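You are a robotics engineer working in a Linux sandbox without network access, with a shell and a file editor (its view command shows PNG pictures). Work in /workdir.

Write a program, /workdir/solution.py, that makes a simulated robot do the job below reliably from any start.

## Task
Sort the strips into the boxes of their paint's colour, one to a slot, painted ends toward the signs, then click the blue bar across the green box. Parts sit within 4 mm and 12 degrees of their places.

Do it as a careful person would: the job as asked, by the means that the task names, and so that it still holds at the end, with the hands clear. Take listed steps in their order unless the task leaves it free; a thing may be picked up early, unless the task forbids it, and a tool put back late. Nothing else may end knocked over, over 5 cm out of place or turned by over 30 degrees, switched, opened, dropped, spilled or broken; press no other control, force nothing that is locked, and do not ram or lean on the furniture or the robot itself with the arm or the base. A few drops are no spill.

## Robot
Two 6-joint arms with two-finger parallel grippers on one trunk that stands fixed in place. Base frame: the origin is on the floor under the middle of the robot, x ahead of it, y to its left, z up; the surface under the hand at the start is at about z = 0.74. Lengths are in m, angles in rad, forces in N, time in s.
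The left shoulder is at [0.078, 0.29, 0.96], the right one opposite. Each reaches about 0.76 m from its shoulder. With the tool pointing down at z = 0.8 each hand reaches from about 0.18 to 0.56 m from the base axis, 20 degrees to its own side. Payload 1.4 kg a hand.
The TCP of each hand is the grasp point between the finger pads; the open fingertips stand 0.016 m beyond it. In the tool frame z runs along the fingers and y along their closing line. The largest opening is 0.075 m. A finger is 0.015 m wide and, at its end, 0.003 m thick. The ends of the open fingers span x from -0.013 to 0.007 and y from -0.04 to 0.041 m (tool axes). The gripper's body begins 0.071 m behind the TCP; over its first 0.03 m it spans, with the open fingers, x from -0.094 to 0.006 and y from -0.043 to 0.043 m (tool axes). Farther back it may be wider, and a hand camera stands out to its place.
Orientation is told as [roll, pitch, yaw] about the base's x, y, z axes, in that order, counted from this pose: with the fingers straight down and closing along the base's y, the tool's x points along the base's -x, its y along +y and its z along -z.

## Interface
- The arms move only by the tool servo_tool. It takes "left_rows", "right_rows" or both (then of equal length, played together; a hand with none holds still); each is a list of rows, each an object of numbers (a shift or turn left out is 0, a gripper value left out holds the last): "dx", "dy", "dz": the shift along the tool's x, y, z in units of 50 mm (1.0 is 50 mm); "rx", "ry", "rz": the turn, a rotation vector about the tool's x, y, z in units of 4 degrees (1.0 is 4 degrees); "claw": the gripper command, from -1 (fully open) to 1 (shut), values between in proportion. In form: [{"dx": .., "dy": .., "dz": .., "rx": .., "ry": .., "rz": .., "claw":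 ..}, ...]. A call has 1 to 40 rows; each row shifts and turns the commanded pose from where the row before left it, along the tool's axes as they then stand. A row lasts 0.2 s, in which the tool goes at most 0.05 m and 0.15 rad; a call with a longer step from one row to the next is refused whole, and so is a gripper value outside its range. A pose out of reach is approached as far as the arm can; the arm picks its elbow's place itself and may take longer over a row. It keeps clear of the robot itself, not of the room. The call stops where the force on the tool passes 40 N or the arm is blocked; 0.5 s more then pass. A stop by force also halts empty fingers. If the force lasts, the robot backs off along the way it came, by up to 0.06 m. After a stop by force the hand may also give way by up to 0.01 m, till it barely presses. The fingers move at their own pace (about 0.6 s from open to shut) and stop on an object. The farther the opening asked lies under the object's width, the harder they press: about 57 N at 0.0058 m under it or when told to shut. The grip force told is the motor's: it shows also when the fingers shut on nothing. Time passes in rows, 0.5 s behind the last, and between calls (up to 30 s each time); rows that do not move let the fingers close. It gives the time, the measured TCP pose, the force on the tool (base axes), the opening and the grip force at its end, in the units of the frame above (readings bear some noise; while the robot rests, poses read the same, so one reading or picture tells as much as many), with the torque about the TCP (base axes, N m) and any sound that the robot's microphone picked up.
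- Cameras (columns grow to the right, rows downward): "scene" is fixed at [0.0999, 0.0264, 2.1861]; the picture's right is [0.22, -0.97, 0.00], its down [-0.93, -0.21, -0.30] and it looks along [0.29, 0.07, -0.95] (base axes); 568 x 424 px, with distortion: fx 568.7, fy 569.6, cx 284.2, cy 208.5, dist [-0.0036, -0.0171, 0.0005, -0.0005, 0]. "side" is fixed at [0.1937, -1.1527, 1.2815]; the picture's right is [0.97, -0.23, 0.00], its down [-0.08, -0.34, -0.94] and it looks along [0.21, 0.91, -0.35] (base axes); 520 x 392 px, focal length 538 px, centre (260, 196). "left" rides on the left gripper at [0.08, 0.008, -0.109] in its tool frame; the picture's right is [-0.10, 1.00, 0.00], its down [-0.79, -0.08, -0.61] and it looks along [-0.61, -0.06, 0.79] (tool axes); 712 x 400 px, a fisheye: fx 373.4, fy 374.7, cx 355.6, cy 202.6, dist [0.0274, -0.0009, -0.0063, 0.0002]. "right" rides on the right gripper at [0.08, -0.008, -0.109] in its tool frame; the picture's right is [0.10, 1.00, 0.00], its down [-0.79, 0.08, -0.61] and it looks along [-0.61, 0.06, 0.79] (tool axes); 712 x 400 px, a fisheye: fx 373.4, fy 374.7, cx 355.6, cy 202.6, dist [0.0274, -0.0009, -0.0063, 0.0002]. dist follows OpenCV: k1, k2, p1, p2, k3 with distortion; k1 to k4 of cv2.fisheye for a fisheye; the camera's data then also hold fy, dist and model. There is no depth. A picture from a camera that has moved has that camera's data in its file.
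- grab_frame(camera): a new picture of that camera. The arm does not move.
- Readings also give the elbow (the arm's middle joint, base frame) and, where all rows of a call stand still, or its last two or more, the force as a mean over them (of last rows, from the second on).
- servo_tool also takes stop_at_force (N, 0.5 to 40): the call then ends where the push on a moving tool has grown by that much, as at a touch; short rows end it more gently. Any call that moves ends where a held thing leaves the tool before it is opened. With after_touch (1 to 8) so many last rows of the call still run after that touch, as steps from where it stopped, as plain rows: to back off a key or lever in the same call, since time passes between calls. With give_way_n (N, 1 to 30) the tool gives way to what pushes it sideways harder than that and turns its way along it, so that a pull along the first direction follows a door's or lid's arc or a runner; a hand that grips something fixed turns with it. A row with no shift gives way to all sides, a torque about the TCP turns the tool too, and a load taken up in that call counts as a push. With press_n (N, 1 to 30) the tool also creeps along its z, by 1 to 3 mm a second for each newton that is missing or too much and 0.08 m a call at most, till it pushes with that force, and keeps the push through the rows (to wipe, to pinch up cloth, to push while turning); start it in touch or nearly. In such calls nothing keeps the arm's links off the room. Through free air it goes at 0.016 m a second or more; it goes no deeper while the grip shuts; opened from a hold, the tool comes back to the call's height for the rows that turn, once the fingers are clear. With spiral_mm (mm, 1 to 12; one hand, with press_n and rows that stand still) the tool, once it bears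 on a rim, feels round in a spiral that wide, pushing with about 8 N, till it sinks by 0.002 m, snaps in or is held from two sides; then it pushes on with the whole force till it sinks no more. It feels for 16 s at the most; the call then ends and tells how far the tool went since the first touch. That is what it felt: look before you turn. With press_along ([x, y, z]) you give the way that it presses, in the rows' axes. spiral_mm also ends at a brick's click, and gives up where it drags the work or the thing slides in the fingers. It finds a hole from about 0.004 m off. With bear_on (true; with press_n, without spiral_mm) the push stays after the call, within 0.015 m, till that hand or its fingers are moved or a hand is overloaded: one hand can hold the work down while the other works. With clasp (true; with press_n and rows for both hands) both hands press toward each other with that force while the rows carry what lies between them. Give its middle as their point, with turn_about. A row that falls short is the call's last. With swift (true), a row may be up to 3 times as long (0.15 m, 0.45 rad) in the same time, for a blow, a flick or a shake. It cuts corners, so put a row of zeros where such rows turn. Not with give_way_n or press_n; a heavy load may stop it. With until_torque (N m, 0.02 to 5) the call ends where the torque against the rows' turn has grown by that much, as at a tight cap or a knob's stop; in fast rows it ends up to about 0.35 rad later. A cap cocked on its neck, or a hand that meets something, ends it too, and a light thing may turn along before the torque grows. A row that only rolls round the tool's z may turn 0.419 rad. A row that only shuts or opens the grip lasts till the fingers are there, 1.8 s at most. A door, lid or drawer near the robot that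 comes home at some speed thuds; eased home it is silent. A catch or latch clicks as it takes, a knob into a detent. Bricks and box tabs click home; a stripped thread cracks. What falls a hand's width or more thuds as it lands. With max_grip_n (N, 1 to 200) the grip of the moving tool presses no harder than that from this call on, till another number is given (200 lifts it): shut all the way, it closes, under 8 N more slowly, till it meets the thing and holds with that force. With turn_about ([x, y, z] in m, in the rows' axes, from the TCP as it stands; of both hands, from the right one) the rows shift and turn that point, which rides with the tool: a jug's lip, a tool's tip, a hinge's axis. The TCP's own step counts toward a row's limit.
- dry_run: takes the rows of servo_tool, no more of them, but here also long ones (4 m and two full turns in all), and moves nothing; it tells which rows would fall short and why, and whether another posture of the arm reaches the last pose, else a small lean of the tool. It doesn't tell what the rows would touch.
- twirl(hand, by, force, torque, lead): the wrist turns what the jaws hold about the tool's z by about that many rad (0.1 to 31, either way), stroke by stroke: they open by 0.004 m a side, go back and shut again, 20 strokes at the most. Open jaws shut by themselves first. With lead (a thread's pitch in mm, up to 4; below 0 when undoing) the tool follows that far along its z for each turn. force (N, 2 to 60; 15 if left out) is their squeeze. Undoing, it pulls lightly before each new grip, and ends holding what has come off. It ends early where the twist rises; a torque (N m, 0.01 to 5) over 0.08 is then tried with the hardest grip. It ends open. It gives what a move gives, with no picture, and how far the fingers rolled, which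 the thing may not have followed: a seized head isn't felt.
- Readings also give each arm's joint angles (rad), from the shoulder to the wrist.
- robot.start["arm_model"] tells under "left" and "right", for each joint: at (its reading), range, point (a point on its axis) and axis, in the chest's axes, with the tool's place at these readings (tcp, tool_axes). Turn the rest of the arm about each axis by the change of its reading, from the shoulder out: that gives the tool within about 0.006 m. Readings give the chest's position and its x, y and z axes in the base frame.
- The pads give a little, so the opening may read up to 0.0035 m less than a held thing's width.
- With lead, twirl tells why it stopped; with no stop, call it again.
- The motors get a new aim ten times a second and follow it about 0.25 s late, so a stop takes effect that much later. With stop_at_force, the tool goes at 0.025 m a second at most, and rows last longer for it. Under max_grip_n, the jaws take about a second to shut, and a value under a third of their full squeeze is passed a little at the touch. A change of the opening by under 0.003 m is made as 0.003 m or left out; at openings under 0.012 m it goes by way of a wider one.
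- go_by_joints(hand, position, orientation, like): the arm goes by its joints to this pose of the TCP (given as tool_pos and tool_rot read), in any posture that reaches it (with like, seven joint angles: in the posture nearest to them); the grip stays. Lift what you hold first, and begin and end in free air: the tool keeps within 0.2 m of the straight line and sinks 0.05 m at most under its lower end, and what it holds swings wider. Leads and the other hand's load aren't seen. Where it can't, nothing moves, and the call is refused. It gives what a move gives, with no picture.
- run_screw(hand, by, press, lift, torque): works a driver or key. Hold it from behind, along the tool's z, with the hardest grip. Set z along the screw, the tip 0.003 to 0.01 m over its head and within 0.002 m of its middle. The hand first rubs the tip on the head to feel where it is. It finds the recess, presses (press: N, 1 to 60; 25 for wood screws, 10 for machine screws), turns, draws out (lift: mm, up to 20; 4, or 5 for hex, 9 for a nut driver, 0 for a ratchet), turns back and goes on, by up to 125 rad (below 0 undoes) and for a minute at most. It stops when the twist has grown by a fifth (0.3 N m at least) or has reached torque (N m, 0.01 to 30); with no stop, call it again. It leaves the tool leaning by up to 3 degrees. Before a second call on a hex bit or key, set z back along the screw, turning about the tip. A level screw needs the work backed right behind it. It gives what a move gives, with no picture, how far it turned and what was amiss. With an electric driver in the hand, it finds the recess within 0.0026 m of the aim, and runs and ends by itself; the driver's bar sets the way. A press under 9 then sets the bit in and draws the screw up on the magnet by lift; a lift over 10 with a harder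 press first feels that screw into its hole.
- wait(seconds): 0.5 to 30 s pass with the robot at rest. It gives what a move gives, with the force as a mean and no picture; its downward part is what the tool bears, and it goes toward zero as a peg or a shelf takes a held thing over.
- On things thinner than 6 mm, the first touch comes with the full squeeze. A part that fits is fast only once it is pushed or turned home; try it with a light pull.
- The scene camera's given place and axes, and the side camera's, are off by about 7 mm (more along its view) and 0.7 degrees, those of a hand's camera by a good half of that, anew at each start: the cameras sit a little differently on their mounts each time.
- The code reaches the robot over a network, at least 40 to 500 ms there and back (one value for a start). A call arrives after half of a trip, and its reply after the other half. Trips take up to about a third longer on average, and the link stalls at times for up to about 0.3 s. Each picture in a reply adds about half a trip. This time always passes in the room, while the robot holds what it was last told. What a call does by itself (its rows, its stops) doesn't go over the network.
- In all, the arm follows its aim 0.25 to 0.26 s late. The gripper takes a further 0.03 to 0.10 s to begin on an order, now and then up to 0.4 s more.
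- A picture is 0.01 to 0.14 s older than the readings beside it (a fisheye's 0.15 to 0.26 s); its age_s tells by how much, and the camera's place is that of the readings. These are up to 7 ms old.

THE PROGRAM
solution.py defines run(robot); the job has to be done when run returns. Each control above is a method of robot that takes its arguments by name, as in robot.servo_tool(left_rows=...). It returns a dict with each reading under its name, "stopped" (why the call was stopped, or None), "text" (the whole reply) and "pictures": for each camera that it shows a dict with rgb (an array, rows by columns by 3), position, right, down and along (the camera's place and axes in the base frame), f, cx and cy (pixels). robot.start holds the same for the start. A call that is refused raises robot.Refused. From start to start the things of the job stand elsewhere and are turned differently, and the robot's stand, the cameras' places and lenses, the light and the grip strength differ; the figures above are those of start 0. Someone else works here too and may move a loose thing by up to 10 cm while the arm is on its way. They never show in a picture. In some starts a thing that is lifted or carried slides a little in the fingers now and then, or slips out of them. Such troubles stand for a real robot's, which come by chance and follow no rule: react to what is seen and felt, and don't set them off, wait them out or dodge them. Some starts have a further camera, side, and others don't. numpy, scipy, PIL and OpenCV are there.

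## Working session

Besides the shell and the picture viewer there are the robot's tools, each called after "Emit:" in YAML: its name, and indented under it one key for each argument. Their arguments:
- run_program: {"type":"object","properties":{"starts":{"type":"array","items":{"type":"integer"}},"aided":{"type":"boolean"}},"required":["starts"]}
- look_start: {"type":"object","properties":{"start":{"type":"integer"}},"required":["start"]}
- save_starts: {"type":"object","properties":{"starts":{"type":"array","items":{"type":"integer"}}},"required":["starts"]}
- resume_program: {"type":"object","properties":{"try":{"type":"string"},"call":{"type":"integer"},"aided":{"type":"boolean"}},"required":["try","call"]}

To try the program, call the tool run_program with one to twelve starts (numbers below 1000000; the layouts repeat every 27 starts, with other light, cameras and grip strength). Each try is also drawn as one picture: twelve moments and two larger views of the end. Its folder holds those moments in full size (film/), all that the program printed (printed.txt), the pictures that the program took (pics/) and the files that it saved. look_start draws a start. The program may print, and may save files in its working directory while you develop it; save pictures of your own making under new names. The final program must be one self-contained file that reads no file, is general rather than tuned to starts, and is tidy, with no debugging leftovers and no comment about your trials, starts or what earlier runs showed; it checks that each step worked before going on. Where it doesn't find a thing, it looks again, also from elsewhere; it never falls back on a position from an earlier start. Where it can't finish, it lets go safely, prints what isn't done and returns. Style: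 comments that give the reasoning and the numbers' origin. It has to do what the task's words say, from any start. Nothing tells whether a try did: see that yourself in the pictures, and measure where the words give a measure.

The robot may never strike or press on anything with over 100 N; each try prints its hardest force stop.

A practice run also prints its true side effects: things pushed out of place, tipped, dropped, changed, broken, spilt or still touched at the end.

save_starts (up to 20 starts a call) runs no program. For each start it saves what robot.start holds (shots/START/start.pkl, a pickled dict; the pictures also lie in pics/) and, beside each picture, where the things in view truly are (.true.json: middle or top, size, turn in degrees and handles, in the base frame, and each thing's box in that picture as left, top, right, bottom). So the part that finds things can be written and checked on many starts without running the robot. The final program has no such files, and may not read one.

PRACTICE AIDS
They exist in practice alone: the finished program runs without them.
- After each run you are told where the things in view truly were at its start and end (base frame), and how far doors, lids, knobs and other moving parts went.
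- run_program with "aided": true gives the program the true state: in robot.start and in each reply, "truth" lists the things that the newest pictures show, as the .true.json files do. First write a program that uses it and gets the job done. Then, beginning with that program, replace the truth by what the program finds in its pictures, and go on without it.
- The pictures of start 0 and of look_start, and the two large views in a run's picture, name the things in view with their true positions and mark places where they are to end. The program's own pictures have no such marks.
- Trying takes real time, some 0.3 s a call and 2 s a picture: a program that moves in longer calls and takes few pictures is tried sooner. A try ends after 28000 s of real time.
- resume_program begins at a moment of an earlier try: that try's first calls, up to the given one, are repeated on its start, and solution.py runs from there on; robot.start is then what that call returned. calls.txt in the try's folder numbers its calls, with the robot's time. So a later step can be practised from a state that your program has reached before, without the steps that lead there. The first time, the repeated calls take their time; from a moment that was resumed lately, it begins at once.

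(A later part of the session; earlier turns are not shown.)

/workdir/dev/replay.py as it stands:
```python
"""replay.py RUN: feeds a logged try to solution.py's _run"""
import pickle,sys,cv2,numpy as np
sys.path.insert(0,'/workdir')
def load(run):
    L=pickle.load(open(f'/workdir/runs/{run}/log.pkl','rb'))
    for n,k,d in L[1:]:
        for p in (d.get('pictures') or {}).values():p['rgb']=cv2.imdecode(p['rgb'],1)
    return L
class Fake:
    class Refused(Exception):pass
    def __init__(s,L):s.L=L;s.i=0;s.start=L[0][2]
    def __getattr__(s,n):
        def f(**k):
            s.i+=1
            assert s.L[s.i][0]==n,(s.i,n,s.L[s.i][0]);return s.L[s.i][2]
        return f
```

```bash
cd /workdir; cat src/e_job.py
```

```text
# ---------------------------------------------------------------------------------- the table

CARRY = TABLE + 80 * MM  # fingertips at this height clear the signs by 10 mm with what they hold
LEAST_TILT = 20 * DEG  # from here on the camera sees both combs
MOST_TILT = 39 * DEG  # the camera then hangs 20 mm above the fingertips
HALF_TURN = turn(yaw=np.pi)
COMBS = np.array([[-COMB, 0, 0], [COMB, 0, 0]]) * MM


def hold(back, depth, tilt, roll=0.0):
    """The tool in a long thing's frame: the fingertips are so far before and below its middle."""
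    return turn(roll) @ shift(-back, 0, -depth) @ tilted(tilt) @ shift(*-TIP)


def withdrawn(thing, grip, by):
    """The tool drawn back from its grip, across the thing and along the fingers' faces."""
    way = np.cross([1, 0, 0], grip[:3, 1])
    return thing @ shift(*by * way * np.sign(way[2])) @ grip


class Table:
    """What stands where, and the moves that strips and bar have in common."""

    def __init__(self, robot):
        self.robot = robot
        self.arms = [Arm(robot, "left"), Arm(robot, "right")]
        self.working = None
        self.sightings = []  # (arm, joint angles, pose seen from the tool, whether of the boxes)
        self.boxes = {}  # the boxes' pose as each arm last saw it
        self.rack = {}  # the pose of each arm's rack
        self.waiting = {}  # for each arm: y of a rack slot -> (colour, painted end points ahead)
        self.placed = {}  # y of a box slot -> colour

    def park(self, arm):
        arm.rise(CARRY)
        arm.travel(shift(0.25, 0.46 * arm.side, 0.98) @ tilted(0), opening=WIDE_OPEN, rest=1)

    def use(self, arm):
        """One arm works at a time, the other waits at its side."""
        if self.working not in (None, arm):
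            self.park(self.working)
        self.working = arm

    # ------------------------------------------------------------------------------ finding

    def overviews(self, arm):
        """Pictures of the table: from the scene camera, then from the hand held high."""
        self.use(None)
        yield View(self.robot.grab_frame(camera="scene")["pictures"]["scene"])
        self.use(arm)
        for x, y, yaw in ((0.38, 0.25, 0.2), (0.38, 0.15, -0.4), (0.46, 0.3, 0.0)):
            arm.travel(shift(x, y * arm.side, 1.02) @ turn(yaw=yaw * arm.side) @ tilted(0.45))
            yield arm.look()

    def look_from(self, arm, frame, back, aside, height, yaw=0.0):
        """Look at a thing from this place in its frame, or the nearest one in reach."""
        self.use(arm)
        for nearer, tilt in product(np.arange(0, 0.4, 0.01), (20, 25, 30, 35)):
            tool = (frame @ shift(0, aside, height) @ turn(yaw=yaw) @ shift(-back - nearer)
                    @ tilted(tilt * DEG))
            if arm.ease(tool) > 0.12:
                arm.move(tool, opening=WIDE_OPEN)
                return arm.look()
        raise Trouble("a thing lies out of sight")

    def survey(self):
        for arm in self.arms:
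            self.park(arm)
        for arm in self.arms[::-1]:
            self.find_boxes(arm)
            self.find_rack(arm)
        colours = [colour for rack in self.waiting.values() for colour, _ in rack.values()]
        if any(colours.count(colour) > count for colour, (_, count) in BOXES.items()):
            raise Trouble("there are more strips of one colour than slots")

    def find_boxes(self, arm):
        for overview in self.overviews(arm):
            boxes, score = spot(overview, BOX_PATCHES, 25, np.arange(-12, 13, 3) * DEG, (0.2, 0.9, -0.5, 0.5))
            boxes = self.boxes[arm] = raised(boxes, BOX_FOOT * MM)
            note('boxes', boxes[:2, 3] * 1000, score)
            if score < 0.15:
                continue
            # The dark fingers show best against the boxes.
            view = self.look_from(arm, boxes, 0.07, 0.02 * arm.side, 0.11, -0.5 * arm.side)
            if not arm.find_mount(view):
                continue
            first, first_share = search(view, boxes_shape(), boxes)
            sighting = (arm, arm.angles, inverse(arm.tool) @ first, True)
            second, share = search(self.look_from(arm, boxes, 0.06, 0.15 * arm.side, 0.09), boxes_shape(), first)
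            note('boxes seen', first_share, share)
            if min(first_share, share) > 0.7:
                self.sightings += [sighting, (arm, arm.angles, inverse(arm.tool) @ second, True)]
                return self.calibrate()
        raise Trouble("the boxes are not found")

    def find_rack(self, arm):
        """Find the rack on the arm's side and, the first time, read its strips' paint."""
        shape = rack_shape(self.waiting.get(arm, RACK_SLOTS))
        area = (0.2, 0.8, *sorted([self.boxes[arm][1, 3] + 0.1 * arm.side, 0.8 * arm.side]))
        for overview in self.overviews(arm):
            rack, score = spot(overview, RACK_PATCHES, 15, np.arange(-45, 45, 3) * DEG, area)
            rack = rack @ shift(15 * MM)  # the brown base reaches farther back than ahead
            note('rack', rack[:2, 3] * 1000, heading(rack) / DEG, score)
            if score < 0.1:
                continue
            sightings, paint = [], 0
            for aside, height in ((0, 0.14), (-0.022, 0.10), (0.022, 0.10), (0, 0.10)):
                view = self.look_from(arm, rack, 0.05, aside, height)
                rack, share = search(view, shape, rack)
                note('rack seen', share)
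                # A fit that is one slot off finds up to 0.85 of the edges.
                if share > 0.88:
                    sightings.append((arm, arm.angles, inverse(arm.tool) @ rack, False))
                    paint = paint + paint_seen(view, rack)
            if len(sightings) < 2:
                continue
            if arm not in self.waiting:
                second, first = np.sort(paint.reshape(8, 6))[:, -2:].T
                note(first, second)
                if (first < 3 * second + 4).any():
                    continue
                self.waiting[arm] = {y: paint_named(votes) for y, votes in zip(RACK_SLOTS, paint)}
                note(''.join(c[0].upper() if a else c[0] for c, a in self.waiting[arm].values()))
            self.sightings += sightings
            return self.calibrate()
        raise Trouble(f"the {arm.name} rack is not found")

    def calibrate(self):
        """Find the joint offsets with which the boxes keep one place and all things lie level."""
        boxes = next(iter(self.boxes.values()))
        boxes = shift(*boxes[:2, 3], TABLE + BOX_FOOT * MM) @ turn(yaw=heading(boxes))

        def misses(values):
            fixed = boxes @ shift(*values[12:14]) @ turn(yaw=values[14])
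            parts = [values[:12] / 0.04, values[12:] / 0.02]
            for arm, angles, relative, is_boxes in self.sightings:
                offsets = values[:12].reshape(2, 6)[self.arms.index(arm)]
                seen = tool_for(angles + offsets, arm.side) @ relative
                if is_boxes:
                    parts.append(to_step(inverse(fixed) @ seen) / spread(1.5, 0.25))
                else:
                    parts.append([(seen[2, 3] - TABLE) / MM, *seen[:2, 2] / (0.25 * DEG)])
            return np.concatenate(parts)

        result = least_squares(misses, np.zeros(15), loss="soft_l1")
        note('joints', result.x * 1000, np.sqrt(np.mean(result.fun ** 2)))
        for arm, offsets in zip(self.arms, result.x[:12].reshape(2, 6)):
            arm.offsets = offsets
        for arm, angles, relative, is_boxes in self.sightings:
            seen = tool_for(angles + arm.offsets, arm.side) @ relative
            (self.boxes if is_boxes else self.rack)[arm] = seen

    def see_boxes(self, arm, view):
        """A right fit finds 0.8 of the edges or more, a wrong one under 0.45."""
        for doubt in (spread(4, 0.8), spread(8, 1.5)):
            boxes, share = fit(view, boxes_shape(self.placed), self.boxes[arm], doubt)
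            note('boxes', share, to_step(inverse(self.boxes[arm]) @ boxes) * 1000)
            if share > 0.6:
                self.boxes[arm] = boxes
                return boxes
        raise Trouble("the boxes are not seen")

    # ------------------------------------------------------------------------------ handling

    def room(self, arm, points):
        """How far each point lies from the boxes, the racks and the robot's body."""
        things = [(self.boxes[arm], BOX_BULK), (np.eye(4), BODY_BULK),
                  *((rack, RACK_BULK) for rack in self.rack.values())]
        return np.min([clearance(frame, bulk, points) for frame, bulk in things], 0)

    def hand_room(self, arm, tool):
        """The hand's clearance; of the table, only the camera has to keep clear."""
        balls = carry(tool, HAND[:, :3])
        return min(*(self.room(arm, balls) - HAND[:, 3]), balls[-1, 2] - HAND[-1, 3] - TABLE)

    def reach_for(self, arm, thing, grip, see, opening, hover):
        """Bring the open fingers round a thing, after lining them up just above it.

        see(view, guess) finds the thing's pose.  Returns that pose and the last view.
        """
        self.use(arm)
        above = withdrawn(thing, grip, hover + 20 * MM)
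        arm.travel(raised(above, max(0, CARRY - carry(above, TIP)[2])), above, opening=opening, rest=0)
        for height, slack in ((hover, [8, 2.5, 8]), (0, [3, 1.3, 2])):
            for _ in range(4):
                goal = withdrawn(thing, grip, height)
                if arm.ease(goal) < -0.045:
                    raise Moved("a thing lies out of reach")
                arm.move(goal, speed=0.05)
                view = arm.look()
                thing = see(view, thing)
                along = thing @ turn(roll=np.arcsin(grip[2, 1]))
                miss = abs(arm.miss(withdrawn(thing, grip, height), [TIP, TIP - [0.04, 0, 0]], along))
                note('at', height * 1000, miss.ravel() * 1000)
                if (miss < np.multiply(slack, MM)).all():
                    break
            else:
                if miss[:, 1].max() > 4 * MM:
                    raise Trouble("the fingers do not line up")
        return thing, view

    def free_place(self, arm, taker, grip, height):
        """A pose on the bare table before the boxes where arm can put down what it holds, and
        taker can take it with this grip."""
        line = np.linspace([-0.1, 0, 0], [0.1, 0, 0], 9)
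        boxes, best = self.boxes[arm], (None, 0)
        for x, y, yaw in product(np.arange(-0.26, -0.13, 0.02), np.arange(-0.3, 0.31, 0.03),
                                 np.arange(0, 360, 15) * DEG):
            place = shift(boxes[0, 3] + x, boxes[1, 3] + y, TABLE + height) @ turn(yaw=yaw)
            points = carry(place, line)
            # The table reaches 0.33 m before the boxes' middle.  1 mm of room counts as 0.012 rad.
            room = min(*self.room(arm, points), *(points[:, 0] - boxes[0, 3] + 0.34))
            merit = 12 * (room - 0.025)
            for mover, tool in ((arm, place @ inverse(arm.held)), (taker, place @ grip)):
                if merit > best[1]:
                    merit = min(merit, mover.ease(tool), mover.ease(raised(tool, 0.08)),
                                20 * (self.hand_room(arm, tool) - 0.008))
            if merit > best[1]:
                best = (place, merit)
        if best[0] is None:
            raise Trouble("there is no free place on the table")
        note('free place', best[0][:2, 3] * 1000, heading(best[0]) / DEG, best[1])
        return best[0]

    def put_down(self, arm, place):
        """Set what the arm holds on the table, and say where it stands."""
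        tool, width = place @ inverse(arm.held), arm.opening
        arm.travel(raised(tool, 90 * MM), raised(tool, 25 * MM), rest=0)
        arm.move(raised(tool, 4 * MM), speed=0.05, rest=1)
        if not arm.press(10, 24 * MM):  # this also swings a slanting thing flat
            raise Trouble("the table is not felt")
        arm.relax()
        stands, grip = arm.tool @ arm.held, inverse(arm.held)
        note('stands', to_step(inverse(place) @ stands) * 1000, arm.force)
        arm.held = None
        # Fingers that are 2 mm away on each side keep a wobbling strip from tipping over.
        arm.grip(width + 5 * MM)
        arm.grip(max(24 * MM, width + 10 * MM))
        arm.move(withdrawn(stands, grip, 25 * MM), speed=0.05, rest=0)
        arm.rise(CARRY)
        return shift(*stands[:2, 3], place[2, 3]) @ turn(yaw=heading(stands))
```

```bash
cd /workdir; cat src/f_strips.py src/g_bar.py
```

```text
# ---------------------------------------------------------------------------------- the strips

GRIP_OPENING = 14 * MM  # in a comb the neighbours stand 21 mm away, and a finger is 7 mm thick


def strip_grip(tilt):
    """The fingertips reach to 1 mm above the strip's lower edge, between its middle and the near
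    comb: from there the camera has the near end in view."""
    return hold(32 * MM, 5 * MM, tilt)


class Strips:
    def __init__(self, table):
        self.table = table

    def sort(self):
        """In the order of the instruction board.  Strips that face the wrong way come last in each
        rack: they get the inner slots, where the other arm may be the better one."""
        waiting = self.table.waiting
        for colour, arm, ahead in product(BOXES, self.table.arms, (True, False)):
            for slot in [y for y, paint in waiting[arm].items() if paint == (colour, ahead)]:
                self.sort_one(arm, slot)

    def sort_one(self, arm, rack_slot):
        table = self.table
        colour, ahead = table.waiting[arm][rack_slot]
        slot = max((y for y in BOX_SLOTS[colour] if y not in table.placed), key=lambda y: y * arm.side)
        tilts = {other: least_tilt(other, table.boxes[other] @ shift(0, slot * MM, (RIM + 12) * MM))
                 for other in table.arms}
        # Passing a strip over is worth 14 degrees of tilt, unless it has to be put down anyway.
        placer = min(tilts, key=lambda other: tilts[other] + (other is not arm) * (14 if ahead else 1) * DEG)
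        if tilts[placer] > MOST_TILT:
            raise Trouble(f"a {colour} slot is out of reach")
        note('=====', arm.name, colour, ahead, slot, placer.name, tilts[placer] / DEG)
        ready = ahead and placer is arm
        self.pick(arm, rack_slot, tilts[placer] if ready else LEAST_TILT)
        for _ in range(5):
            try:
                if not ready:
                    self.regrasp(arm, placer, strip_grip(tilts[placer]))
                self.place(placer, slot)
                table.placed[slot] = colour
                return
            except Trouble as trouble:
                note('TROUBLE', repr(trouble))
                arm, ready = table.working, False
                if arm.held is None:
                    raise
                arm.rise(CARRY, speed=0.08)
        raise Trouble(f"a {colour} strip does not go into its slot")

    def pick(self, arm, slot, tilt):
        """Take a strip out of the arm's rack."""
        table = self.table
        paint = table.waiting[arm][slot]
        in_rack = shift(0, slot * MM, RACK_SEAT * MM)
        facing = np.eye(4) if paint[1] else HALF_TURN

        def see(view, _):
            shape = rack_shape(table.waiting[arm])
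            rack, share = best_in_row(view, shape, fit(view, shape, table.rack[arm], spread(4, 0.8)))
            note('rack', share, to_step(inverse(table.rack[arm]) @ rack) * 1000)
            moved = np.linalg.norm((rack - table.rack[arm])[:3, 3]) > 8 * MM
            if share < (0.88 if moved else 0.6):
                raise Moved("the rack is not where it was")
            table.rack[arm] = rack
            return rack @ in_rack

        for _ in range(4):
            strip = table.rack[arm] @ in_rack
            grip = strip_grip(min(max(tilt, least_tilt(arm, strip)), MOST_TILT))
            try:
                strip, view = table.reach_for(arm, strip, grip, see, GRIP_OPENING, 20 * MM)
                self.take(arm, strip @ facing, view)
                break
            except Trouble as trouble:
                note('TROUBLE', repr(trouble))
                arm.grip(GRIP_OPENING)
                table.find_rack(arm)
        else:
            raise Trouble(f"a {paint[0]} strip cannot be taken from its rack")
        del table.waiting[arm][slot]

    def take(self, arm, strip, view):
        """Shut the fingers on the strip that this view shows between them."""
        offset, plainness = near_end(view, strip)
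        note('end', offset * 1000, plainness)
        if plainness > 0.18 and (inverse(strip) @ arm.tool)[0, 3] < 0:
            strip = strip @ shift(offset)
        arm.held = inverse(arm.tool) @ strip
        arm.grip(0)

    def lift(self, arm):
        arm.move(raised(arm.tool, 15 * MM), speed=0.05, rest=0)
        arm.rise(CARRY)

    def regrasp(self, arm, taker, grip):
        """Stand the strip on the table and take it anew: this turns it round, passes it to the
        other arm, or mends a grip that has slid."""
        table, shape = self.table, strip_shape(ends=True)
        self.lift(arm)
        first = table.put_down(arm, table.free_place(arm, taker, grip, STRIP_HEIGHT / 2 * MM))

        def see(view, guess):
            strip, share = best_of(fit(view, shape, guess @ shift(y=aside * MM), spread([7, 4, 1], [0.1, 1, 2]))
                                   for aside in (0, -9, 9))
            note('standing', share, to_step(inverse(first) @ strip) * 1000)
            if share < 0.7:
                raise Moved("the strip does not stand where it was put")
            return strip

        strip, _ = table.reach_for(taker, first, raised(grip, 4 * MM), see, 30 * MM, 18 * MM)
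        # Seen from above, a lone strip's height is uncertain.  Fingertips on the table settle it,
        # and its near end then tells where it stands lengthwise.
        if not taker.press(4):
            raise Trouble("the table is not felt")
        view = taker.look()
        for _ in range(3):
            strip = strip @ shift(z=carry(inverse(strip) @ taker.tool, TIP)[2] + STRIP_HEIGHT / 2 * MM)
            strip = strip @ shift(near_end(view, strip, 14)[0])
            strip, share = refine(view, shape, strip, strip, spread([1, 2, 0.05], [0.1, 1, 1]))
            note('touched', share, to_step(inverse(first) @ strip) * 1000)
        self.take(taker, strip, view)

    def see_held(self, arm, view):
        """Correct the held strip's pose: it twists a little as the pads take it.

        The camera looks along the strip, so it can't tell a slide from a swing between the pads.
        Both move the near end in the picture, though.
        """
        guess = arm.tool @ arm.held
        strip, share = fit(view, strip_shape(), guess, spread([0.01, 1, 0.01], [0.01, 0.01, 0.8]))
        offset, plainness = near_end(view, strip)
        note('held', share, to_step(inverse(guess) @ strip)[[1, 5]] * 1000, offset * 1000, plainness)
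        if share < 0.4 or (abs(offset) > 1.3 * MM and plainness > 0.18):
            raise Trouble("the strip has moved in the fingers")
        arm.held = inverse(arm.tool) @ strip

    def place(self, arm, slot):
        """Put the held strip into a slot.

        The box is only 4 mm longer than the strip.  So the near end, which the camera sees, dips
        in first, well clear of its wall; then the strip draws back to that wall, which leaves the
        same room for the far end.
        """
        table = self.table

        def at(x, height, slope=3.5 * DEG):
            """The tool with the lower corner of the strip's near end at this height."""
            corner = shift(-HALF_STRIP * MM, 0, -STRIP_HEIGHT / 2 * MM)
            return (table.boxes[arm] @ shift((x - HALF_STRIP) * MM, slot * MM, height * MM)
                    @ turn(pitch=-slope) @ inverse(corner) @ inverse(arm.held))

        def look():
            view = arm.look()
            table.see_boxes(arm, view)
            self.see_held(arm, view)

        def miss(*where):
            return arm.miss(at(*where), carry(arm.held, COMBS), table.boxes[arm])

        self.lift(arm)
        arm.travel(at(-25, 72), rest=0)
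        arm.move(at(-4, RIM + 10), speed=0.07)
        for _ in range(3):
            look()
            arm.move(at(2.3, RIM + 4), speed=0.04)
            arm.settle(at(2.3, RIM + 4), carry(arm.held, COMBS), np.array([1.2, 2, 2]) * MM)
            arm.move(at(2.3, RIM - 4), at(-1.5, RIM - 6), speed=0.025, free=False)
            for _ in range(6):
                look()
                off = miss(-1.5, RIM - 6)
                note('steer', off.ravel() * 1000, arm.force)
                if (abs(off[:, 1]) < 1 * MM).all() and off[0, 0] < 1.2 * MM:
                    break
                arm.move(at(-1.5, RIM - 6), speed=0.03, free=arm.force[2] < 3)
            arm.move(at(-1.5, RIM - 14), at(-1, BOX_SEAT - 6.5, 0), speed=0.02, free=False)
            table.see_boxes(arm, arm.look())
            off = miss(-1, BOX_SEAT - 6, 0)
            note('seat', off.ravel() * 1000, arm.force)
            if off[0, 2] < 3 * MM:
                return self.release(arm, slot)
            arm.move(raised(arm.tool, 10 * MM), at(0, RIM + 8), speed=0.04)
        raise Trouble("the strip does not go in")

    def release(self, arm, slot):
        """Let go and look from aside; a strip that is not down in both combs is taken again."""
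        arm.relax()
        tool, held, arm.held = arm.tool, arm.held, None
        arm.grip(GRIP_OPENING - 2 * MM)
        arm.move(raised(tool, 25 * MM), speed=0.05, rest=0)
        arm.move(shift(0, 0.04 * arm.side, 50 * MM) @ tool, speed=0.1)
        view = arm.look()
        seat = self.table.see_boxes(arm, view) @ shift(0, slot * MM, BOX_SEAT * MM)
        share = Crossings(view, strip_shape(), seat, 3).share(1.5)
        note('seated', share)
        if share < 0.75:
            arm.move(raised(tool, 30 * MM), tool, speed=0.04, free=False)
            arm.held = held
            arm.grip(0)
            raise Trouble("the strip is not seated")


def least_tilt(arm, strip):
    """Leaning the fingers ahead lengthens the arm's reach."""
    for tilt in np.arange(LEAST_TILT, MOST_TILT, 2 * DEG):
        if arm.ease(strip @ strip_grip(tilt)) > 0:
            return tilt
    return np.inf


# ---------------------------------------------------------------------------------- the bar

BAR_OPENING = 35 * MM  # 4 mm to each side of the beam's diagonal
BAR_ENDS = np.array([[-HALF_BAR, 0, 0], [HALF_BAR, 0, 0]]) * MM


def deepest(roll, opening):
    """How far past the bar's middle the fingertips get until the lower one meets the table."""
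    return (BAR_MIDDLE * MM - (opening / 2 + 2.5 * MM) * abs(np.sin(roll))) / np.cos(roll)


class Bar:
    def __init__(self, table):
        self.table = table
        self.pose = None

    def see(self, view, guess, doubt=spread([8, 6, 2], [0.5, 1, 2.5])):
        bar, share = fit(view.only_blue(), bar_shape(), guess, doubt)
        note('bar', share, to_step(inverse(guess) @ bar) * 1000, bar[:3, 3] * 1000)
        return bar, share

    def find(self):
        table = self.table
        arm = table.arms[0]
        for overview in table.overviews(arm):
            bar, score = spot(overview, BAR_PATCHES, 20, np.arange(0, 180, 2) * DEG, (0.2, 0.9, -0.6, 0.8))
            boxes, boxes_score = spot(overview, BOX_PATCHES, 25, [heading(table.boxes[arm])], (0.2, 0.9, -0.5, 0.5))
            note('spot', bar[:3, 3] * 1000, heading(bar) / DEG, score, boxes_score)
            # The boxes in the same picture show how far that camera is off.
            off = np.clip((table.boxes[arm] - boxes)[:2, 3], -0.03, 0.03)
            if score > 0.1:
                yield shift(*off, BAR_MIDDLE * MM) @ bar

    def plan_fetch(self, bar):
        """The arm and grip with the least roll that reach the bar and keep clear of the signs."""
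        table, best = self.table, (None, -np.inf)
        for arm, facing, back, tilt, roll in product(
                table.arms, (np.eye(4), HALF_TURN), (30, 45, 60, 70, 80, 90), (4, 12, 20, 27, 33, 38),
                range(-50, 51, 2)):
            merit = -abs(roll) - back / 15 - abs(tilt - 20) / 5
            if merit <= best[1]:
                continue
            grip = hold(back * MM, deepest(roll * DEG, BAR_OPENING), tilt * DEG, roll * DEG)
            tool = bar @ facing @ grip
            if arm.ease(tool) > 0:
                room = min(table.hand_room(arm, withdrawn(bar @ facing, grip, by)) for by in (0, 0.03))
                merit -= 2 * max(0, 14 - room / MM)
                if merit > best[1]:
                    best = ((arm, bar @ facing, back * MM, tilt * DEG, roll * DEG), merit, (arm.name, back, tilt, roll, round(room * 1000)))
        note('plan', best[1:])
        if best[0] is None:
            raise Trouble("the bar lies out of reach")
        return best[0]

    def take(self, arm, bar, back, tilt, roll, lift=0.0):
        """Take the bar from the table.  A rolled hand holds the beam by two opposite edges."""
        def see(view, guess):
            self.pose, share = self.see(view, guess)
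            if share < 0.6:
                raise Moved("the bar is not where it was")
            return self.pose

        grip = hold(back, min(deepest(roll, BAR_OPENING) - 4 * MM, 6 * MM), tilt, roll)
        bar, _ = self.table.reach_for(arm, bar, grip, see, BAR_OPENING, 26 * MM)
        if abs(roll) > 20 * DEG:
            arm.grip(30 * MM)
            way = (bar @ grip - withdrawn(bar, grip, 1))[:3, 3]
            arm.press(5, 16 * MM, way)
            self.see(arm.look(), bar)
        # If the upper finger misses its edge, the lower one only nudges the bar by 4 mm.
        arm.grip(18.5 * MM)
        arm.grip(18.5 * MM)
        note('shut', arm.opening * 1000, arm.reply[arm.name + '_grasp_force'])
        if arm.opening < 20 * MM:
            raise Moved("the fingers have missed the bar")
        arm.held = inverse(arm.tool) @ bar
        arm.grip(0)
        arm.move(raised(arm.tool, 15 * MM), speed=0.05, rest=0)
        arm.rise(CARRY + 20 * MM, speed=0.1)

    def see_held(self, arm, view, doubt):
        """The beam may have turned flat against the pads."""
        guess = arm.tool @ arm.held
        flat = guess @ turn(roll=np.arcsin(arm.held[1, 2]) * -np.sign(arm.held[1, 1]))
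        bar, share = best_of(self.see(view, start, doubt) for start in (guess, flat))
        if share < 0.6:
            raise Trouble("the bar has moved in the fingers")
        arm.held = inverse(arm.tool) @ bar

    def seat(self, arm):
        return (self.table.boxes[arm] @ shift(z=(NOTCH + BEAM) * MM) @ turn(yaw=-arm.side * np.pi / 2))

    def plan_place(self):
        """The arm, grip and roll with which the bar reaches its notches most nearly level."""
        options = []
        for arm, back, tilt, roll in product(self.table.arms, (40, 55, 70), (22, 30, 36), range(-24, 25, 2)):
            tool = self.seat(arm) @ turn(roll * DEG) @ hold(back * MM, 5 * MM, tilt * DEG)
            if min(arm.ease(tool), arm.ease(raised(tool, 0.02))) > 0.01:
                options.append((abs(roll) + back / 15 + tilt / 8 - arm.side, arm, back, tilt, roll))
        if not options:
            raise Trouble("the notches are out of reach")
        _, arm, back, tilt, roll = min(options, key=lambda option: option[0])
        note('place plan', arm.name, back, tilt, roll)
        return arm, back * MM, tilt * DEG, roll * DEG

    def place(self, arm, roll):
        table = self.table

        def at(x, height, slope=2.5 * DEG):
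            """The tool with the bar's near end this far along and above its seat."""
            end = shift(-HALF_BAR * MM)
            return (self.seat(arm) @ shift(x * MM, 0, height * MM) @ end @ turn(roll, -slope) @ inverse(end)
                    @ inverse(arm.held))

        def look():
            view = arm.look()
            blue = cv2.dilate(view.only_blue().image.max(2), np.ones((5, 5))) > 10
            self.see_held(arm, view, spread([2, 1, 1], [2, 1, 1]))
            view.blind |= blue
            table.see_boxes(arm, view)

        def steer(x, height, slack):
            for _ in range(6):
                look()
                off = arm.miss(at(x, height), carry(arm.held, BAR_ENDS), self.seat(arm))
                note('steer', x, height, off.ravel() * 1000, arm.force)
                if (abs(off) < np.multiply(slack, MM)).all():
                    break
                arm.move(at(x, height), speed=0.03, free=arm.force[2] < 3)

        arm.travel(at(0, 55), rest=0)
        arm.move(at(0, 24), speed=0.06)
        look()
        arm.move(at(-3, 13), speed=0.04)
        steer(-3, 13, [1.5, 0.9, 2.5])
        arm.move(at(-3, 4), at(1.5, 4), speed=0.02, free=False)
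        steer(1.5, 4, [3, 0.8, 3])
        arm.move(at(1, 0, 0), speed=0.02, free=False)
        look()
        note('seat', arm.miss(at(0, 0, 0), carry(arm.held, BAR_ENDS), self.seat(arm)).ravel() * 1000, arm.force)
        arm.press(10, 9 * MM)
        look()
        note('seat', arm.miss(at(0, 0, 0), carry(arm.held, BAR_ENDS), self.seat(arm)).ravel() * 1000, arm.force)
        arm.relax()
        arm.held = None
        arm.grip(BAR_OPENING)
        arm.move(raised(arm.tool, 30 * MM), speed=0.05)

    def inspect(self, arm):
        view = arm.look()
        blue = cv2.dilate(view.only_blue().image.max(2), np.ones((5, 5))) > 10
        bar, share = self.see(view, self.seat(arm), spread([3, 3, 3], [3, 1.5, 1]))
        view.blind |= blue
        self.table.see_boxes(arm, view)
        off = carry(inverse(self.seat(arm)) @ bar, BAR_ENDS) - BAR_ENDS
        note('bar sits', share, off.ravel() * 1000, to_step(inverse(self.seat(arm)) @ bar)[3] / DEG)

    def click(self, arm):
        for roll, tilt, back in product((0, 5, 10, 15, 20, 25, 30), (15, 25, 35), (0,)):
            tool = self.seat(arm) @ shift(z=BEAM * MM) @ hold(back * MM, 0, tilt * DEG, -arm.side * -roll * DEG)
            if arm.ease(tool) > 0.02:
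                break
        note('click', roll, tilt)
        arm.move(raised(tool, 25 * MM), opening=0, speed=0.08)
        self.inspect(arm)
        arm.move(raised(tool, 4 * MM), speed=0.04)
        arm.press(34, 30 * MM)
        arm.move(raised(tool, 30 * MM), speed=0.05, opening=WIDE_OPEN)

    def fit(self):
        table = self.table
        arm, *plan = self.plan_fetch(next(self.find()))
        self.take(arm, *plan)
        arm.move(shift(-0.16) @ arm.tool, speed=0.15)
        self.see_held(arm, arm.look(), spread([4, 2, 2], [4, 2, 2]))
        placer, back, tilt, roll = self.plan_place()
        bar = table.put_down(arm, table.free_place(arm, placer, hold(back, 5 * MM, tilt), BAR_MIDDLE * MM))
        if placer.ease(bar @ hold(back, 5 * MM, tilt)) < 0:
            note('BAD')
        self.take(placer, bar, back, tilt, 0)
        self.place(placer, roll)
        self.inspect(placer)
        self.click(placer)
        self.inspect(placer)
        for yaw in (0.6, 1.2):
            try:
                table.look_from(placer, self.seat(placer), 0.07, 0, 0.04, yaw * placer.side)
                self.inspect(placer)
            except Trouble:
                pass
        table.park(placer)
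```

```bash
cd /workdir; cat dev/har.py dev/show.py dev/t14.py tools.py; ls runs runs/* | head -60; ls dev
```

```text
"""pictures of a logged try with calibrated arms"""
import sys,re;sys.path+=['/workdir','/workdir/dev']
from replay import *
import solution as S
from solution import *
def notes(run):
    N={}
    for l in open(f'/workdir/runs/{run}/notes.txt'):
        m=re.match(r'\[(\d+) \d+\] (.*)',l)
        if m:N.setdefault(int(m[1]),[]).append(m[2])
    return N
def nums(s):return np.array([float(x) for x in re.findall(r'-?\d+\.?\d*(?:e-?\d+)?',s)])
class One:
    def __init__(s,d):s.d=d
    def grab_frame(s,**k):return s.d
def pictures(run):
    L=load(run);N=notes(run);f=Fake(L);arms={n:Arm(f,n) for n in('left','right')}
    for l in sum(N.values(),[]):
        if l.startswith('mount'):
            a=arms[l.split()[1]];a.mount=inverse(from_step(nums(l)[1:7]/1000))@a.mount
        if l.startswith('joints'):
            v=nums(l)/1000;arms['left'].offsets=v[:6];arms['right'].offsets=v[6:12]
    k=0
    for n,kw,d in L[1:]:
        if n=='grab_frame':
            k+=1
            if kw['camera'] in arms:
                a=arms[kw['camera']];a.robot=One(d);yield k,a,a.look,N.get(k,[]),d
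        elif n!='dry_run':
            for a in arms.values():
                if a.name+'_rows' in kw:
                    if kw[a.name+'_rows'][0].get('claw',1)<.5 and a.opening<.003:a.released=a.tool
                    a.read(d)
import sys;sys.path+=['/workdir','/workdir/dev']
from replay import *;from tools import sheet
run=sys.argv[1];L=load(run);P=[d for n,k,d in L[1:] if d.get('pictures')]
idx=[int(x) for x in sys.argv[2].split(',')];cols=int(sys.argv[3]) if len(sys.argv)>3 else 3;s=float(sys.argv[4]) if len(sys.argv)>4 else 1
box=[int(x) for x in sys.argv[5].split(',')] if len(sys.argv)>5 else None
ims=[]
for i in idx:
    im=(255*(list(P[i-1]['pictures'].values())[0]['rgb'][...,::-1]/255.)**.75).astype(np.uint8)
    if box:im=im[box[1]:box[3],box[0]:box[2]]
    im=cv2.resize(im,None,fx=s,fy=s,interpolation=cv2.INTER_CUBIC if s>=1 else cv2.INTER_AREA);cv2.putText(im,str(i),(4,20),0,.7,(255,0,255),2);ims.append(im)
sheet(ims,'/workdir/v/a.png',cols,1)
from har import *
import time
out=pickle.load(open('lay4.pkl','rb'))
class R:start=pickle.load(open('../shots/0/start.pkl','rb'))
T=lambda p,z:shift(p[0],p[1],TABLE+z)@turn(yaw=p[2])
for k,(b,rk,bar) in out.items():
    t=Table(R);b=np.array([round((b[0]+.005-.01)/.05)*.05+.01,b[1],0]);t.boxes={a:T(b,.0055) for a in t.arms};t.rack={a:T(r,0) for a,r in zip(t.arms,rk)}
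    B=Bar(t);S._TXT.clear();t0=time.time()
    try:
        arm,bb,back,tilt,roll=B.plan_fetch(T(bar,.016));p=B.plan_place();arm.held=inverse(hold(back,.005,tilt,roll if abs(roll)>.35 else 0))
        t.free_place(arm,p[0],hold(p[1],.005,p[2]),.016)
    except Trouble as e:print(e)
    print(k,[x.split('] ',1)[1].replace('np.float64','') for x in S._TXT],round(time.time()-t0,1))
import cv2, numpy as np, pickle, json
def up(path, out, box=None, s=3):
    im=cv2.imread(path)
    if box: im=im[box[1]:box[3], box[0]:box[2]]
    cv2.imwrite(out, cv2.resize(im,None,fx=s,fy=s,interpolation=cv2.INTER_CUBIC))
def sheet(paths,out,cols=3,s=1,box=None):
    ims=[cv2.imread(p) if isinstance(p,str) else p for p in paths]
    if box: ims=[im[box[1]:box[3], box[0]:box[2]] for im in ims]
    ims=[cv2.resize(i,None,fx=s,fy=s,interpolation=cv2.INTER_CUBIC if s>=1 else cv2.INTER_AREA) for i in ims]
    h=max(i.shape[0] for i in ims); w=max(i.shape[1] for i in ims)
    rows=(len(ims)+cols-1)//cols
    o=np.zeros((rows*h,cols*w,3),np.uint8)
    for k,i in enumerate(ims):
        o[k//cols*h:k//cols*h+i.shape[0],k%cols*w:k%cols*w+i.shape[1]]=i
    cv2.imwrite(out,o)
runs:
003_start0
004_start0
005_start1
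005_start11
005_start17
005_start2
005_start6
006_start0
006_start1
007_start0
007_start2
007_start5
008_start0
008_start1
009_start100
009_start101
009_start104
009_start105
009_start106
009_start109
009_start112
009_start116
009_start120
009_start122
010_start0
010_start10
010_start23
010_start5

runs/003_start0:
calls.txt
film
film.png
log.pkl
pics
printed.txt
solution.py

runs/004_start0:
calls.txt
film
film.png
log.pkl
pics
printed.txt
solution.py

runs/005_start1:
calls.txt
film
film.png
log.pkl
pics
printed.txt
solution.py

runs/005_start11:
calls.txt
film
ba.py
bar_views.pkl
base0.py
boxviews.pkl
cap.py
ev.pkl
fing.pkl
fing.py
fing0.py
fing2.py
geo.py
har.py
kin.py
lay.pkl
lay.py
lay2.py
lay3.py
lay4.pkl
lay4.py
obs.pkl
obs.py
obs2.py
obs3.py
p_fric.py
rack.py
rackviews.pkl
replay.py
show.py
t1.py
t10.py
t11.py
t12.py
t13.py
t14.py
t2.py
t3.py
t4.py
t5.py
t6.py
t7.py
t8.py
t9.py
t_bar.py
t_run.py
trk.py
wrap.py
```

View /workdir/start0/pics/000_scene.png

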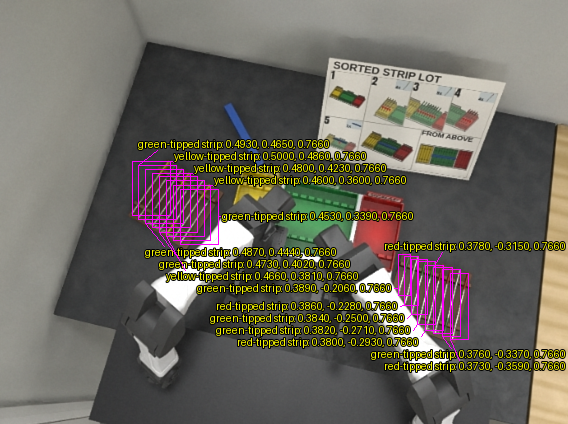

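Emit:
run_program:
  starts: [0,5,10,3]

```text
start 0: the program ran to its end; ended at 75 s after 48 calls; force stops 0; side effects: none; picture: runs/011_start0/film.png
truly, at the start (base frame, m): yellow-tipped strip middle [0.5, 0.486, 0.766], turned -108.0 degrees; green-tipped strip middle [0.493, 0.465, 0.766], turned -108.0 degrees; green-tipped strip middle [0.487, 0.444, 0.766], turned 72.0 degrees; yellow-tipped strip middle [0.48, 0.423, 0.766], turned -108.0 degrees; green-tipped strip middle [0.473, 0.402, 0.766], turned -108.0 degrees; yellow-tipped strip middle [0.466, 0.381, 0.766], turned 72.0 degrees; yellow-tipped strip middle [0.46, 0.36, 0.766], turned -108.0 degrees; green-tipped strip middle [0.453, 0.339, 0.766], turned -108.0 degrees; green-tipped strip middle [0.389, -0.206, 0.766], turned -96.0 degrees; red-tipped strip middle [0.386, -0.228, 0.766], turned 84.0 degrees; green-tipped strip middle [0.384, -0.25, 0.766], turned -96.0 degrees; green-tipped strip middle [0.382, -0.271, 0.766], turned -96.0 degrees; red-tipped strip middle [0.38, -0.293, 0.766], turned -96.0 degrees; red-tipped strip middle [0.378, -0.315, 0.766], turned -96.0 degrees; green-tipped strip middle [0.376, -0.337, 0.766], turned 84.0 degrees; red-tipped strip middle [0.373, -0.359, 0.766], turned -96.0 degrees
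truly, at the end (base frame, m): yellow-tipped strip middle [0.5, 0.486, 0.766], turned -108.0 degrees; green-tipped strip middle [0.493, 0.465, 0.766], turned -108.0 degrees; green-tipped strip middle [0.487, 0.444, 0.766], turned 72.0 degrees; yellow-tipped strip middle [0.48, 0.423, 0.766], turned -108.0 degrees; green-tipped strip middle [0.473, 0.402, 0.766], turned -108.0 degrees; yellow-tipped strip middle [0.466, 0.381, 0.766], turned 72.0 degrees; yellow-tipped strip middle [0.46, 0.36, 0.766], turned -108.0 degrees; green-tipped strip middle [0.453, 0.339, 0.766], turned -108.0 degrees; green-tipped strip middle [0.389, -0.206, 0.766], turned -96.0 degrees; red-tipped strip middle [0.386, -0.228, 0.766], turned 84.0 degrees; green-tipped strip middle [0.384, -0.25, 0.766], turned -96.0 degrees; green-tipped strip middle [0.382, -0.271, 0.766], turned -96.0 degrees; red-tipped strip middle [0.38, -0.293, 0.766], turned -96.0 degrees; red-tipped strip middle [0.378, -0.315, 0.766], turned -96.0 degrees; green-tipped strip middle [0.376, -0.337, 0.766], turned 84.0 degrees; red-tipped strip middle [0.373, -0.359, 0.766], turned -96.0 degrees
    ~~~~^^^^^^^^^^^^^^^
  File "solution.py", line 1397, in run
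    Bar(table).fit()
    ~~~~~~~~~~~~~~^^
  File "solution.py", line 1373, in fit
    self.take(arm, *plan)
    ~~~~~~~~~^^^^^^^^^^^^
  File "solution.py", line 1264, in take
    bar, _ = self.table.reach_for(arm, bar, grip, see, BAR_OPENING, 26 * MM)
             ~~~~~~~~~~~~~~~~~~~~^^^^^^^^^^^^^^^^^^^^^^^^^^^^^^^^^^^^^^^^^^^
  File "solution.py", line 937, in reach_for
    thing = see(view, thing)
  File "solution.py", line 1260, in see
    raise Moved("the bar is not where it was")
<run_path>.Moved: the bar is not where it was

start 5: the program ran to its end; ended at 72 s after 46 calls; force stops 0; side effects: none; picture: runs/011_start5/film.png
truly, at the start (base frame, m): yellow-tipped strip middle [0.423, 0.553, 0.766], turned -82.0 degrees; green-tipped strip middle [0.426, 0.531, 0.766], turned -82.0 degrees; green-tipped strip middle [0.429, 0.51, 0.766], turned 98.0 degrees; yellow-tipped strip middle [0.432, 0.488, 0.766], turned -82.0 degrees; green-tipped strip middle [0.435, 0.466, 0.766], turned -82.0 degrees; yellow-tipped strip middle [0.438, 0.444, 0.766], turned 98.0 degrees; yellow-tipped strip middle [0.441, 0.422, 0.766], turned -82.0 degrees; green-tipped strip middle [0.444, 0.401, 0.766], turned -82.0 degrees; green-tipped strip middle [0.479, -0.212, 0.766], turned -72.0 degrees; red-tipped strip middle [0.486, -0.233, 0.766], turned 108.0 degrees; green-tipped strip middle [0.493, -0.254, 0.766], turned -72.0 degrees; green-tipped strip middle [0.5, -0.275, 0.766], turned -72.0 degrees; red-tipped strip middle [0.506, -0.296, 0.766], turned -72.0 degrees; red-tipped strip middle [0.513, -0.317, 0.766], turned -72.0 degrees; green-tipped strip middle [0.52, -0.338, 0.766], turned 108.0 degrees; red-tipped strip middle [0.527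, -0.359, 0.766], turned -72.0 degrees
truly, at the end (base frame, m): yellow-tipped strip middle [0.423, 0.553, 0.766], turned -82.0 degrees; green-tipped strip middle [0.426, 0.531, 0.766], turned -82.0 degrees; green-tipped strip middle [0.429, 0.51, 0.766], turned 98.0 degrees; yellow-tipped strip middle [0.432, 0.488, 0.766], turned -82.0 degrees; green-tipped strip middle [0.435, 0.466, 0.766], turned -82.0 degrees; yellow-tipped strip middle [0.438, 0.444, 0.766], turned 98.0 degrees; yellow-tipped strip middle [0.441, 0.422, 0.766], turned -82.0 degrees; green-tipped strip middle [0.444, 0.401, 0.766], turned -82.0 degrees; green-tipped strip middle [0.479, -0.212, 0.766], turned -72.0 degrees; red-tipped strip middle [0.486, -0.233, 0.766], turned 108.0 degrees; green-tipped strip middle [0.493, -0.254, 0.766], turned -72.0 degrees; green-tipped strip middle [0.5, -0.275, 0.766], turned -72.0 degrees; red-tipped strip middle [0.506, -0.296, 0.766], turned -72.0 degrees; red-tipped strip middle [0.513, -0.317, 0.766], turned -72.0 degrees; green-tipped strip middle [0.52, -0.338, 0.766], turned 108.0 degrees; red-tipped strip middle [0.527, -0.359, 0.766], turned -72.0 degrees
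l last):
  File "solution.py", line 1430, in run
    _run(_Proxy(robot))
    ~~~~^^^^^^^^^^^^^^^
  File "solution.py", line 1397, in run
    Bar(table).fit()
    ~~~~~~~~~~~~~~^^
  File "solution.py", line 1373, in fit
    self.take(arm, *plan)
    ~~~~~~~~~^^^^^^^^^^^^
  File "solution.py", line 1264, in take
    bar, _ = self.table.reach_for(arm, bar, grip, see, BAR_OPENING, 26 * MM)
             ~~~~~~~~~~~~~~~~~~~~^^^^^^^^^^^^^^^^^^^^^^^^^^^^^^^^^^^^^^^^^^^
  File "solution.py", line 934, in reach_for
    raise Moved("a thing lies out of reach")
<run_path>.Moved: a thing lies out of reach

start 10: the program ran to its end; ended at 138 s after 100 calls; force stops 0; side effects: keeper bar is still touched; picture: runs/011_start10/film.png
truly, at the start (base frame, m): yellow-tipped strip middle [0.528, 0.414, 0.766], turned -79.0 degrees; green-tipped strip middle [0.532, 0.392, 0.766], turned -79.0 degrees; green-tipped strip middle [0.537, 0.371, 0.766], turned 101.0 degrees; yellow-tipped strip middle [0.541, 0.349, 0.766], turned -79.0 degrees; green-tipped strip middle [0.545, 0.327, 0.766], turned -79.0 degrees; yellow-tipped strip middle [0.549, 0.306, 0.766], turned 101.0 degrees; yellow-tipped strip middle [0.553, 0.284, 0.766], turned -79.0 degrees; green-tipped strip middle [0.557, 0.263, 0.766], turned -79.0 degrees; green-tipped strip middle [0.45, -0.247, 0.766], turned -104.0 degrees; red-tipped strip middle [0.445, -0.269, 0.766], turned 76.0 degrees; green-tipped strip middle [0.439, -0.29, 0.766], turned -104.0 degrees; green-tipped strip middle [0.434, -0.311, 0.766], turned -104.0 degrees; red-tipped strip middle [0.429, -0.333, 0.766], turned -104.0 degrees; red-tipped strip middle [0.424, -0.354, 0.766], turned -104.0 degrees;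 green-tipped strip middle [0.419, -0.375, 0.766], turned 76.0 degrees; red-tipped strip middle [0.414, -0.397, 0.766], turned -104.0 degrees
truly, at the end (base frame, m): yellow-tipped strip middle [0.528, 0.414, 0.766], turned -79.0 degrees; green-tipped strip middle [0.532, 0.392, 0.766], turned -79.0 degrees; green-tipped strip middle [0.537, 0.371, 0.766], turned 101.0 degrees; yellow-tipped strip middle [0.541, 0.349, 0.766], turned -79.0 degrees; green-tipped strip middle [0.545, 0.327, 0.766], turned -79.0 degrees; yellow-tipped strip middle [0.549, 0.306, 0.766], turned 101.0 degrees; yellow-tipped strip middle [0.553, 0.284, 0.766], turned -79.0 degrees; green-tipped strip middle [0.557, 0.263, 0.766], turned -79.0 degrees; green-tipped strip middle [0.45, -0.247, 0.766], turned -104.0 degrees; red-tipped strip middle [0.445, -0.269, 0.766], turned 76.0 degrees; green-tipped strip middle [0.439, -0.29, 0.766], turned -104.0 degrees; green-tipped strip middle [0.434, -0.311, 0.766], turned -104.0 degrees; red-tipped strip middle [0.429, -0.333, 0.766], turned -104.0 degrees; red-tipped strip middle [0.424, -0.354, 0.766], turned -104.0 degrees; green-tipped strip middle [0.419, -0.375, 0.766], turned 76.0 degrees; red-tipped strip middle [0.414, -0.397, 0.766], turned -104.0 degrees
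 fit
    self.place(placer, roll)
    ~~~~~~~~~~^^^^^^^^^^^^^^
  File "solution.py", line 1331, in place
    arm.travel(at(0, 55), rest=0)
    ~~~~~~~~~~^^^^^^^^^^^^^^^^^^^
  File "solution.py", line 705, in travel
    self.move(halfway, goal, *further, **options)
    ~~~~~~~~~^^^^^^^^^^^^^^^^^^^^^^^^^^^^^^^^^^^^
  File "solution.py", line 696, in move
    self.play(aims[:-1] + aims[-1:] * rest, opening)
    ~~~~~~~~~^^^^^^^^^^^^^^^^^^^^^^^^^^^^^^^^^^^^^^^
  File "solution.py", line 683, in play
    raise Trouble(f"the {self.name} arm was stopped")
<run_path>.Trouble: the left arm was stopped

start 3: the program ran to its end; ended at 202 s after 154 calls; force stops 0; side effects: none; picture: runs/011_start3/film.png
truly, at the start (base frame, m): yellow-tipped strip middle [0.533, 0.373, 0.766], turned -103.0 degrees; green-tipped strip middle [0.528, 0.351, 0.766], turned -103.0 degrees; green-tipped strip middle [0.523, 0.33, 0.766], turned 77.0 degrees; yellow-tipped strip middle [0.518, 0.308, 0.766], turned -103.0 degrees; green-tipped strip middle [0.513, 0.287, 0.766], turned -103.0 degrees; yellow-tipped strip middle [0.508, 0.265, 0.766], turned 77.0 degrees; yellow-tipped strip middle [0.503, 0.244, 0.766], turned -103.0 degrees; green-tipped strip middle [0.498, 0.223, 0.766], turned -103.0 degrees; green-tipped strip middle [0.491, -0.346, 0.766], turned -101.0 degrees; red-tipped strip middle [0.487, -0.368, 0.766], turned 79.0 degrees; green-tipped strip middle [0.483, -0.389, 0.766], turned -101.0 degrees; green-tipped strip middle [0.479, -0.411, 0.766], turned -101.0 degrees; red-tipped strip middle [0.474, -0.432, 0.766], turned -101.0 degrees; red-tipped strip middle [0.47, -0.454, 0.766], turned -101.0 degrees; green-tipped strip middle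 [0.466, -0.476, 0.766], turned 79.0 degrees; red-tipped strip middle [0.462, -0.497, 0.766], turned -101.0 degrees
truly, at the end (base frame, m): yellow-tipped strip middle [0.533, 0.373, 0.766], turned -103.0 degrees; green-tipped strip middle [0.528, 0.351, 0.766], turned -103.0 degrees; green-tipped strip middle [0.523, 0.33, 0.766], turned 77.0 degrees; yellow-tipped strip middle [0.518, 0.308, 0.766], turned -103.0 degrees; green-tipped strip middle [0.513, 0.287, 0.766], turned -103.0 degrees; yellow-tipped strip middle [0.508, 0.265, 0.766], turned 77.0 degrees; yellow-tipped strip middle [0.503, 0.244, 0.766], turned -103.0 degrees; green-tipped strip middle [0.498, 0.223, 0.766], turned -103.0 degrees; green-tipped strip middle [0.491, -0.346, 0.766], turned -101.0 degrees; red-tipped strip middle [0.487, -0.368, 0.766], turned 79.0 degrees; green-tipped strip middle [0.483, -0.389, 0.766], turned -101.0 degrees; green-tipped strip middle [0.479, -0.411, 0.766], turned -101.0 degrees; red-tipped strip middle [0.474, -0.432, 0.766], turned -101.0 degrees; red-tipped strip middle [0.47, -0.454, 0.766], turned -101.0 degrees; green-tipped strip middle [0.466, -0.476, 0.766], turned 79.0 degrees; red-tipped strip middle [0.462, -0.497, 0.766], turned -101.0 degrees
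```

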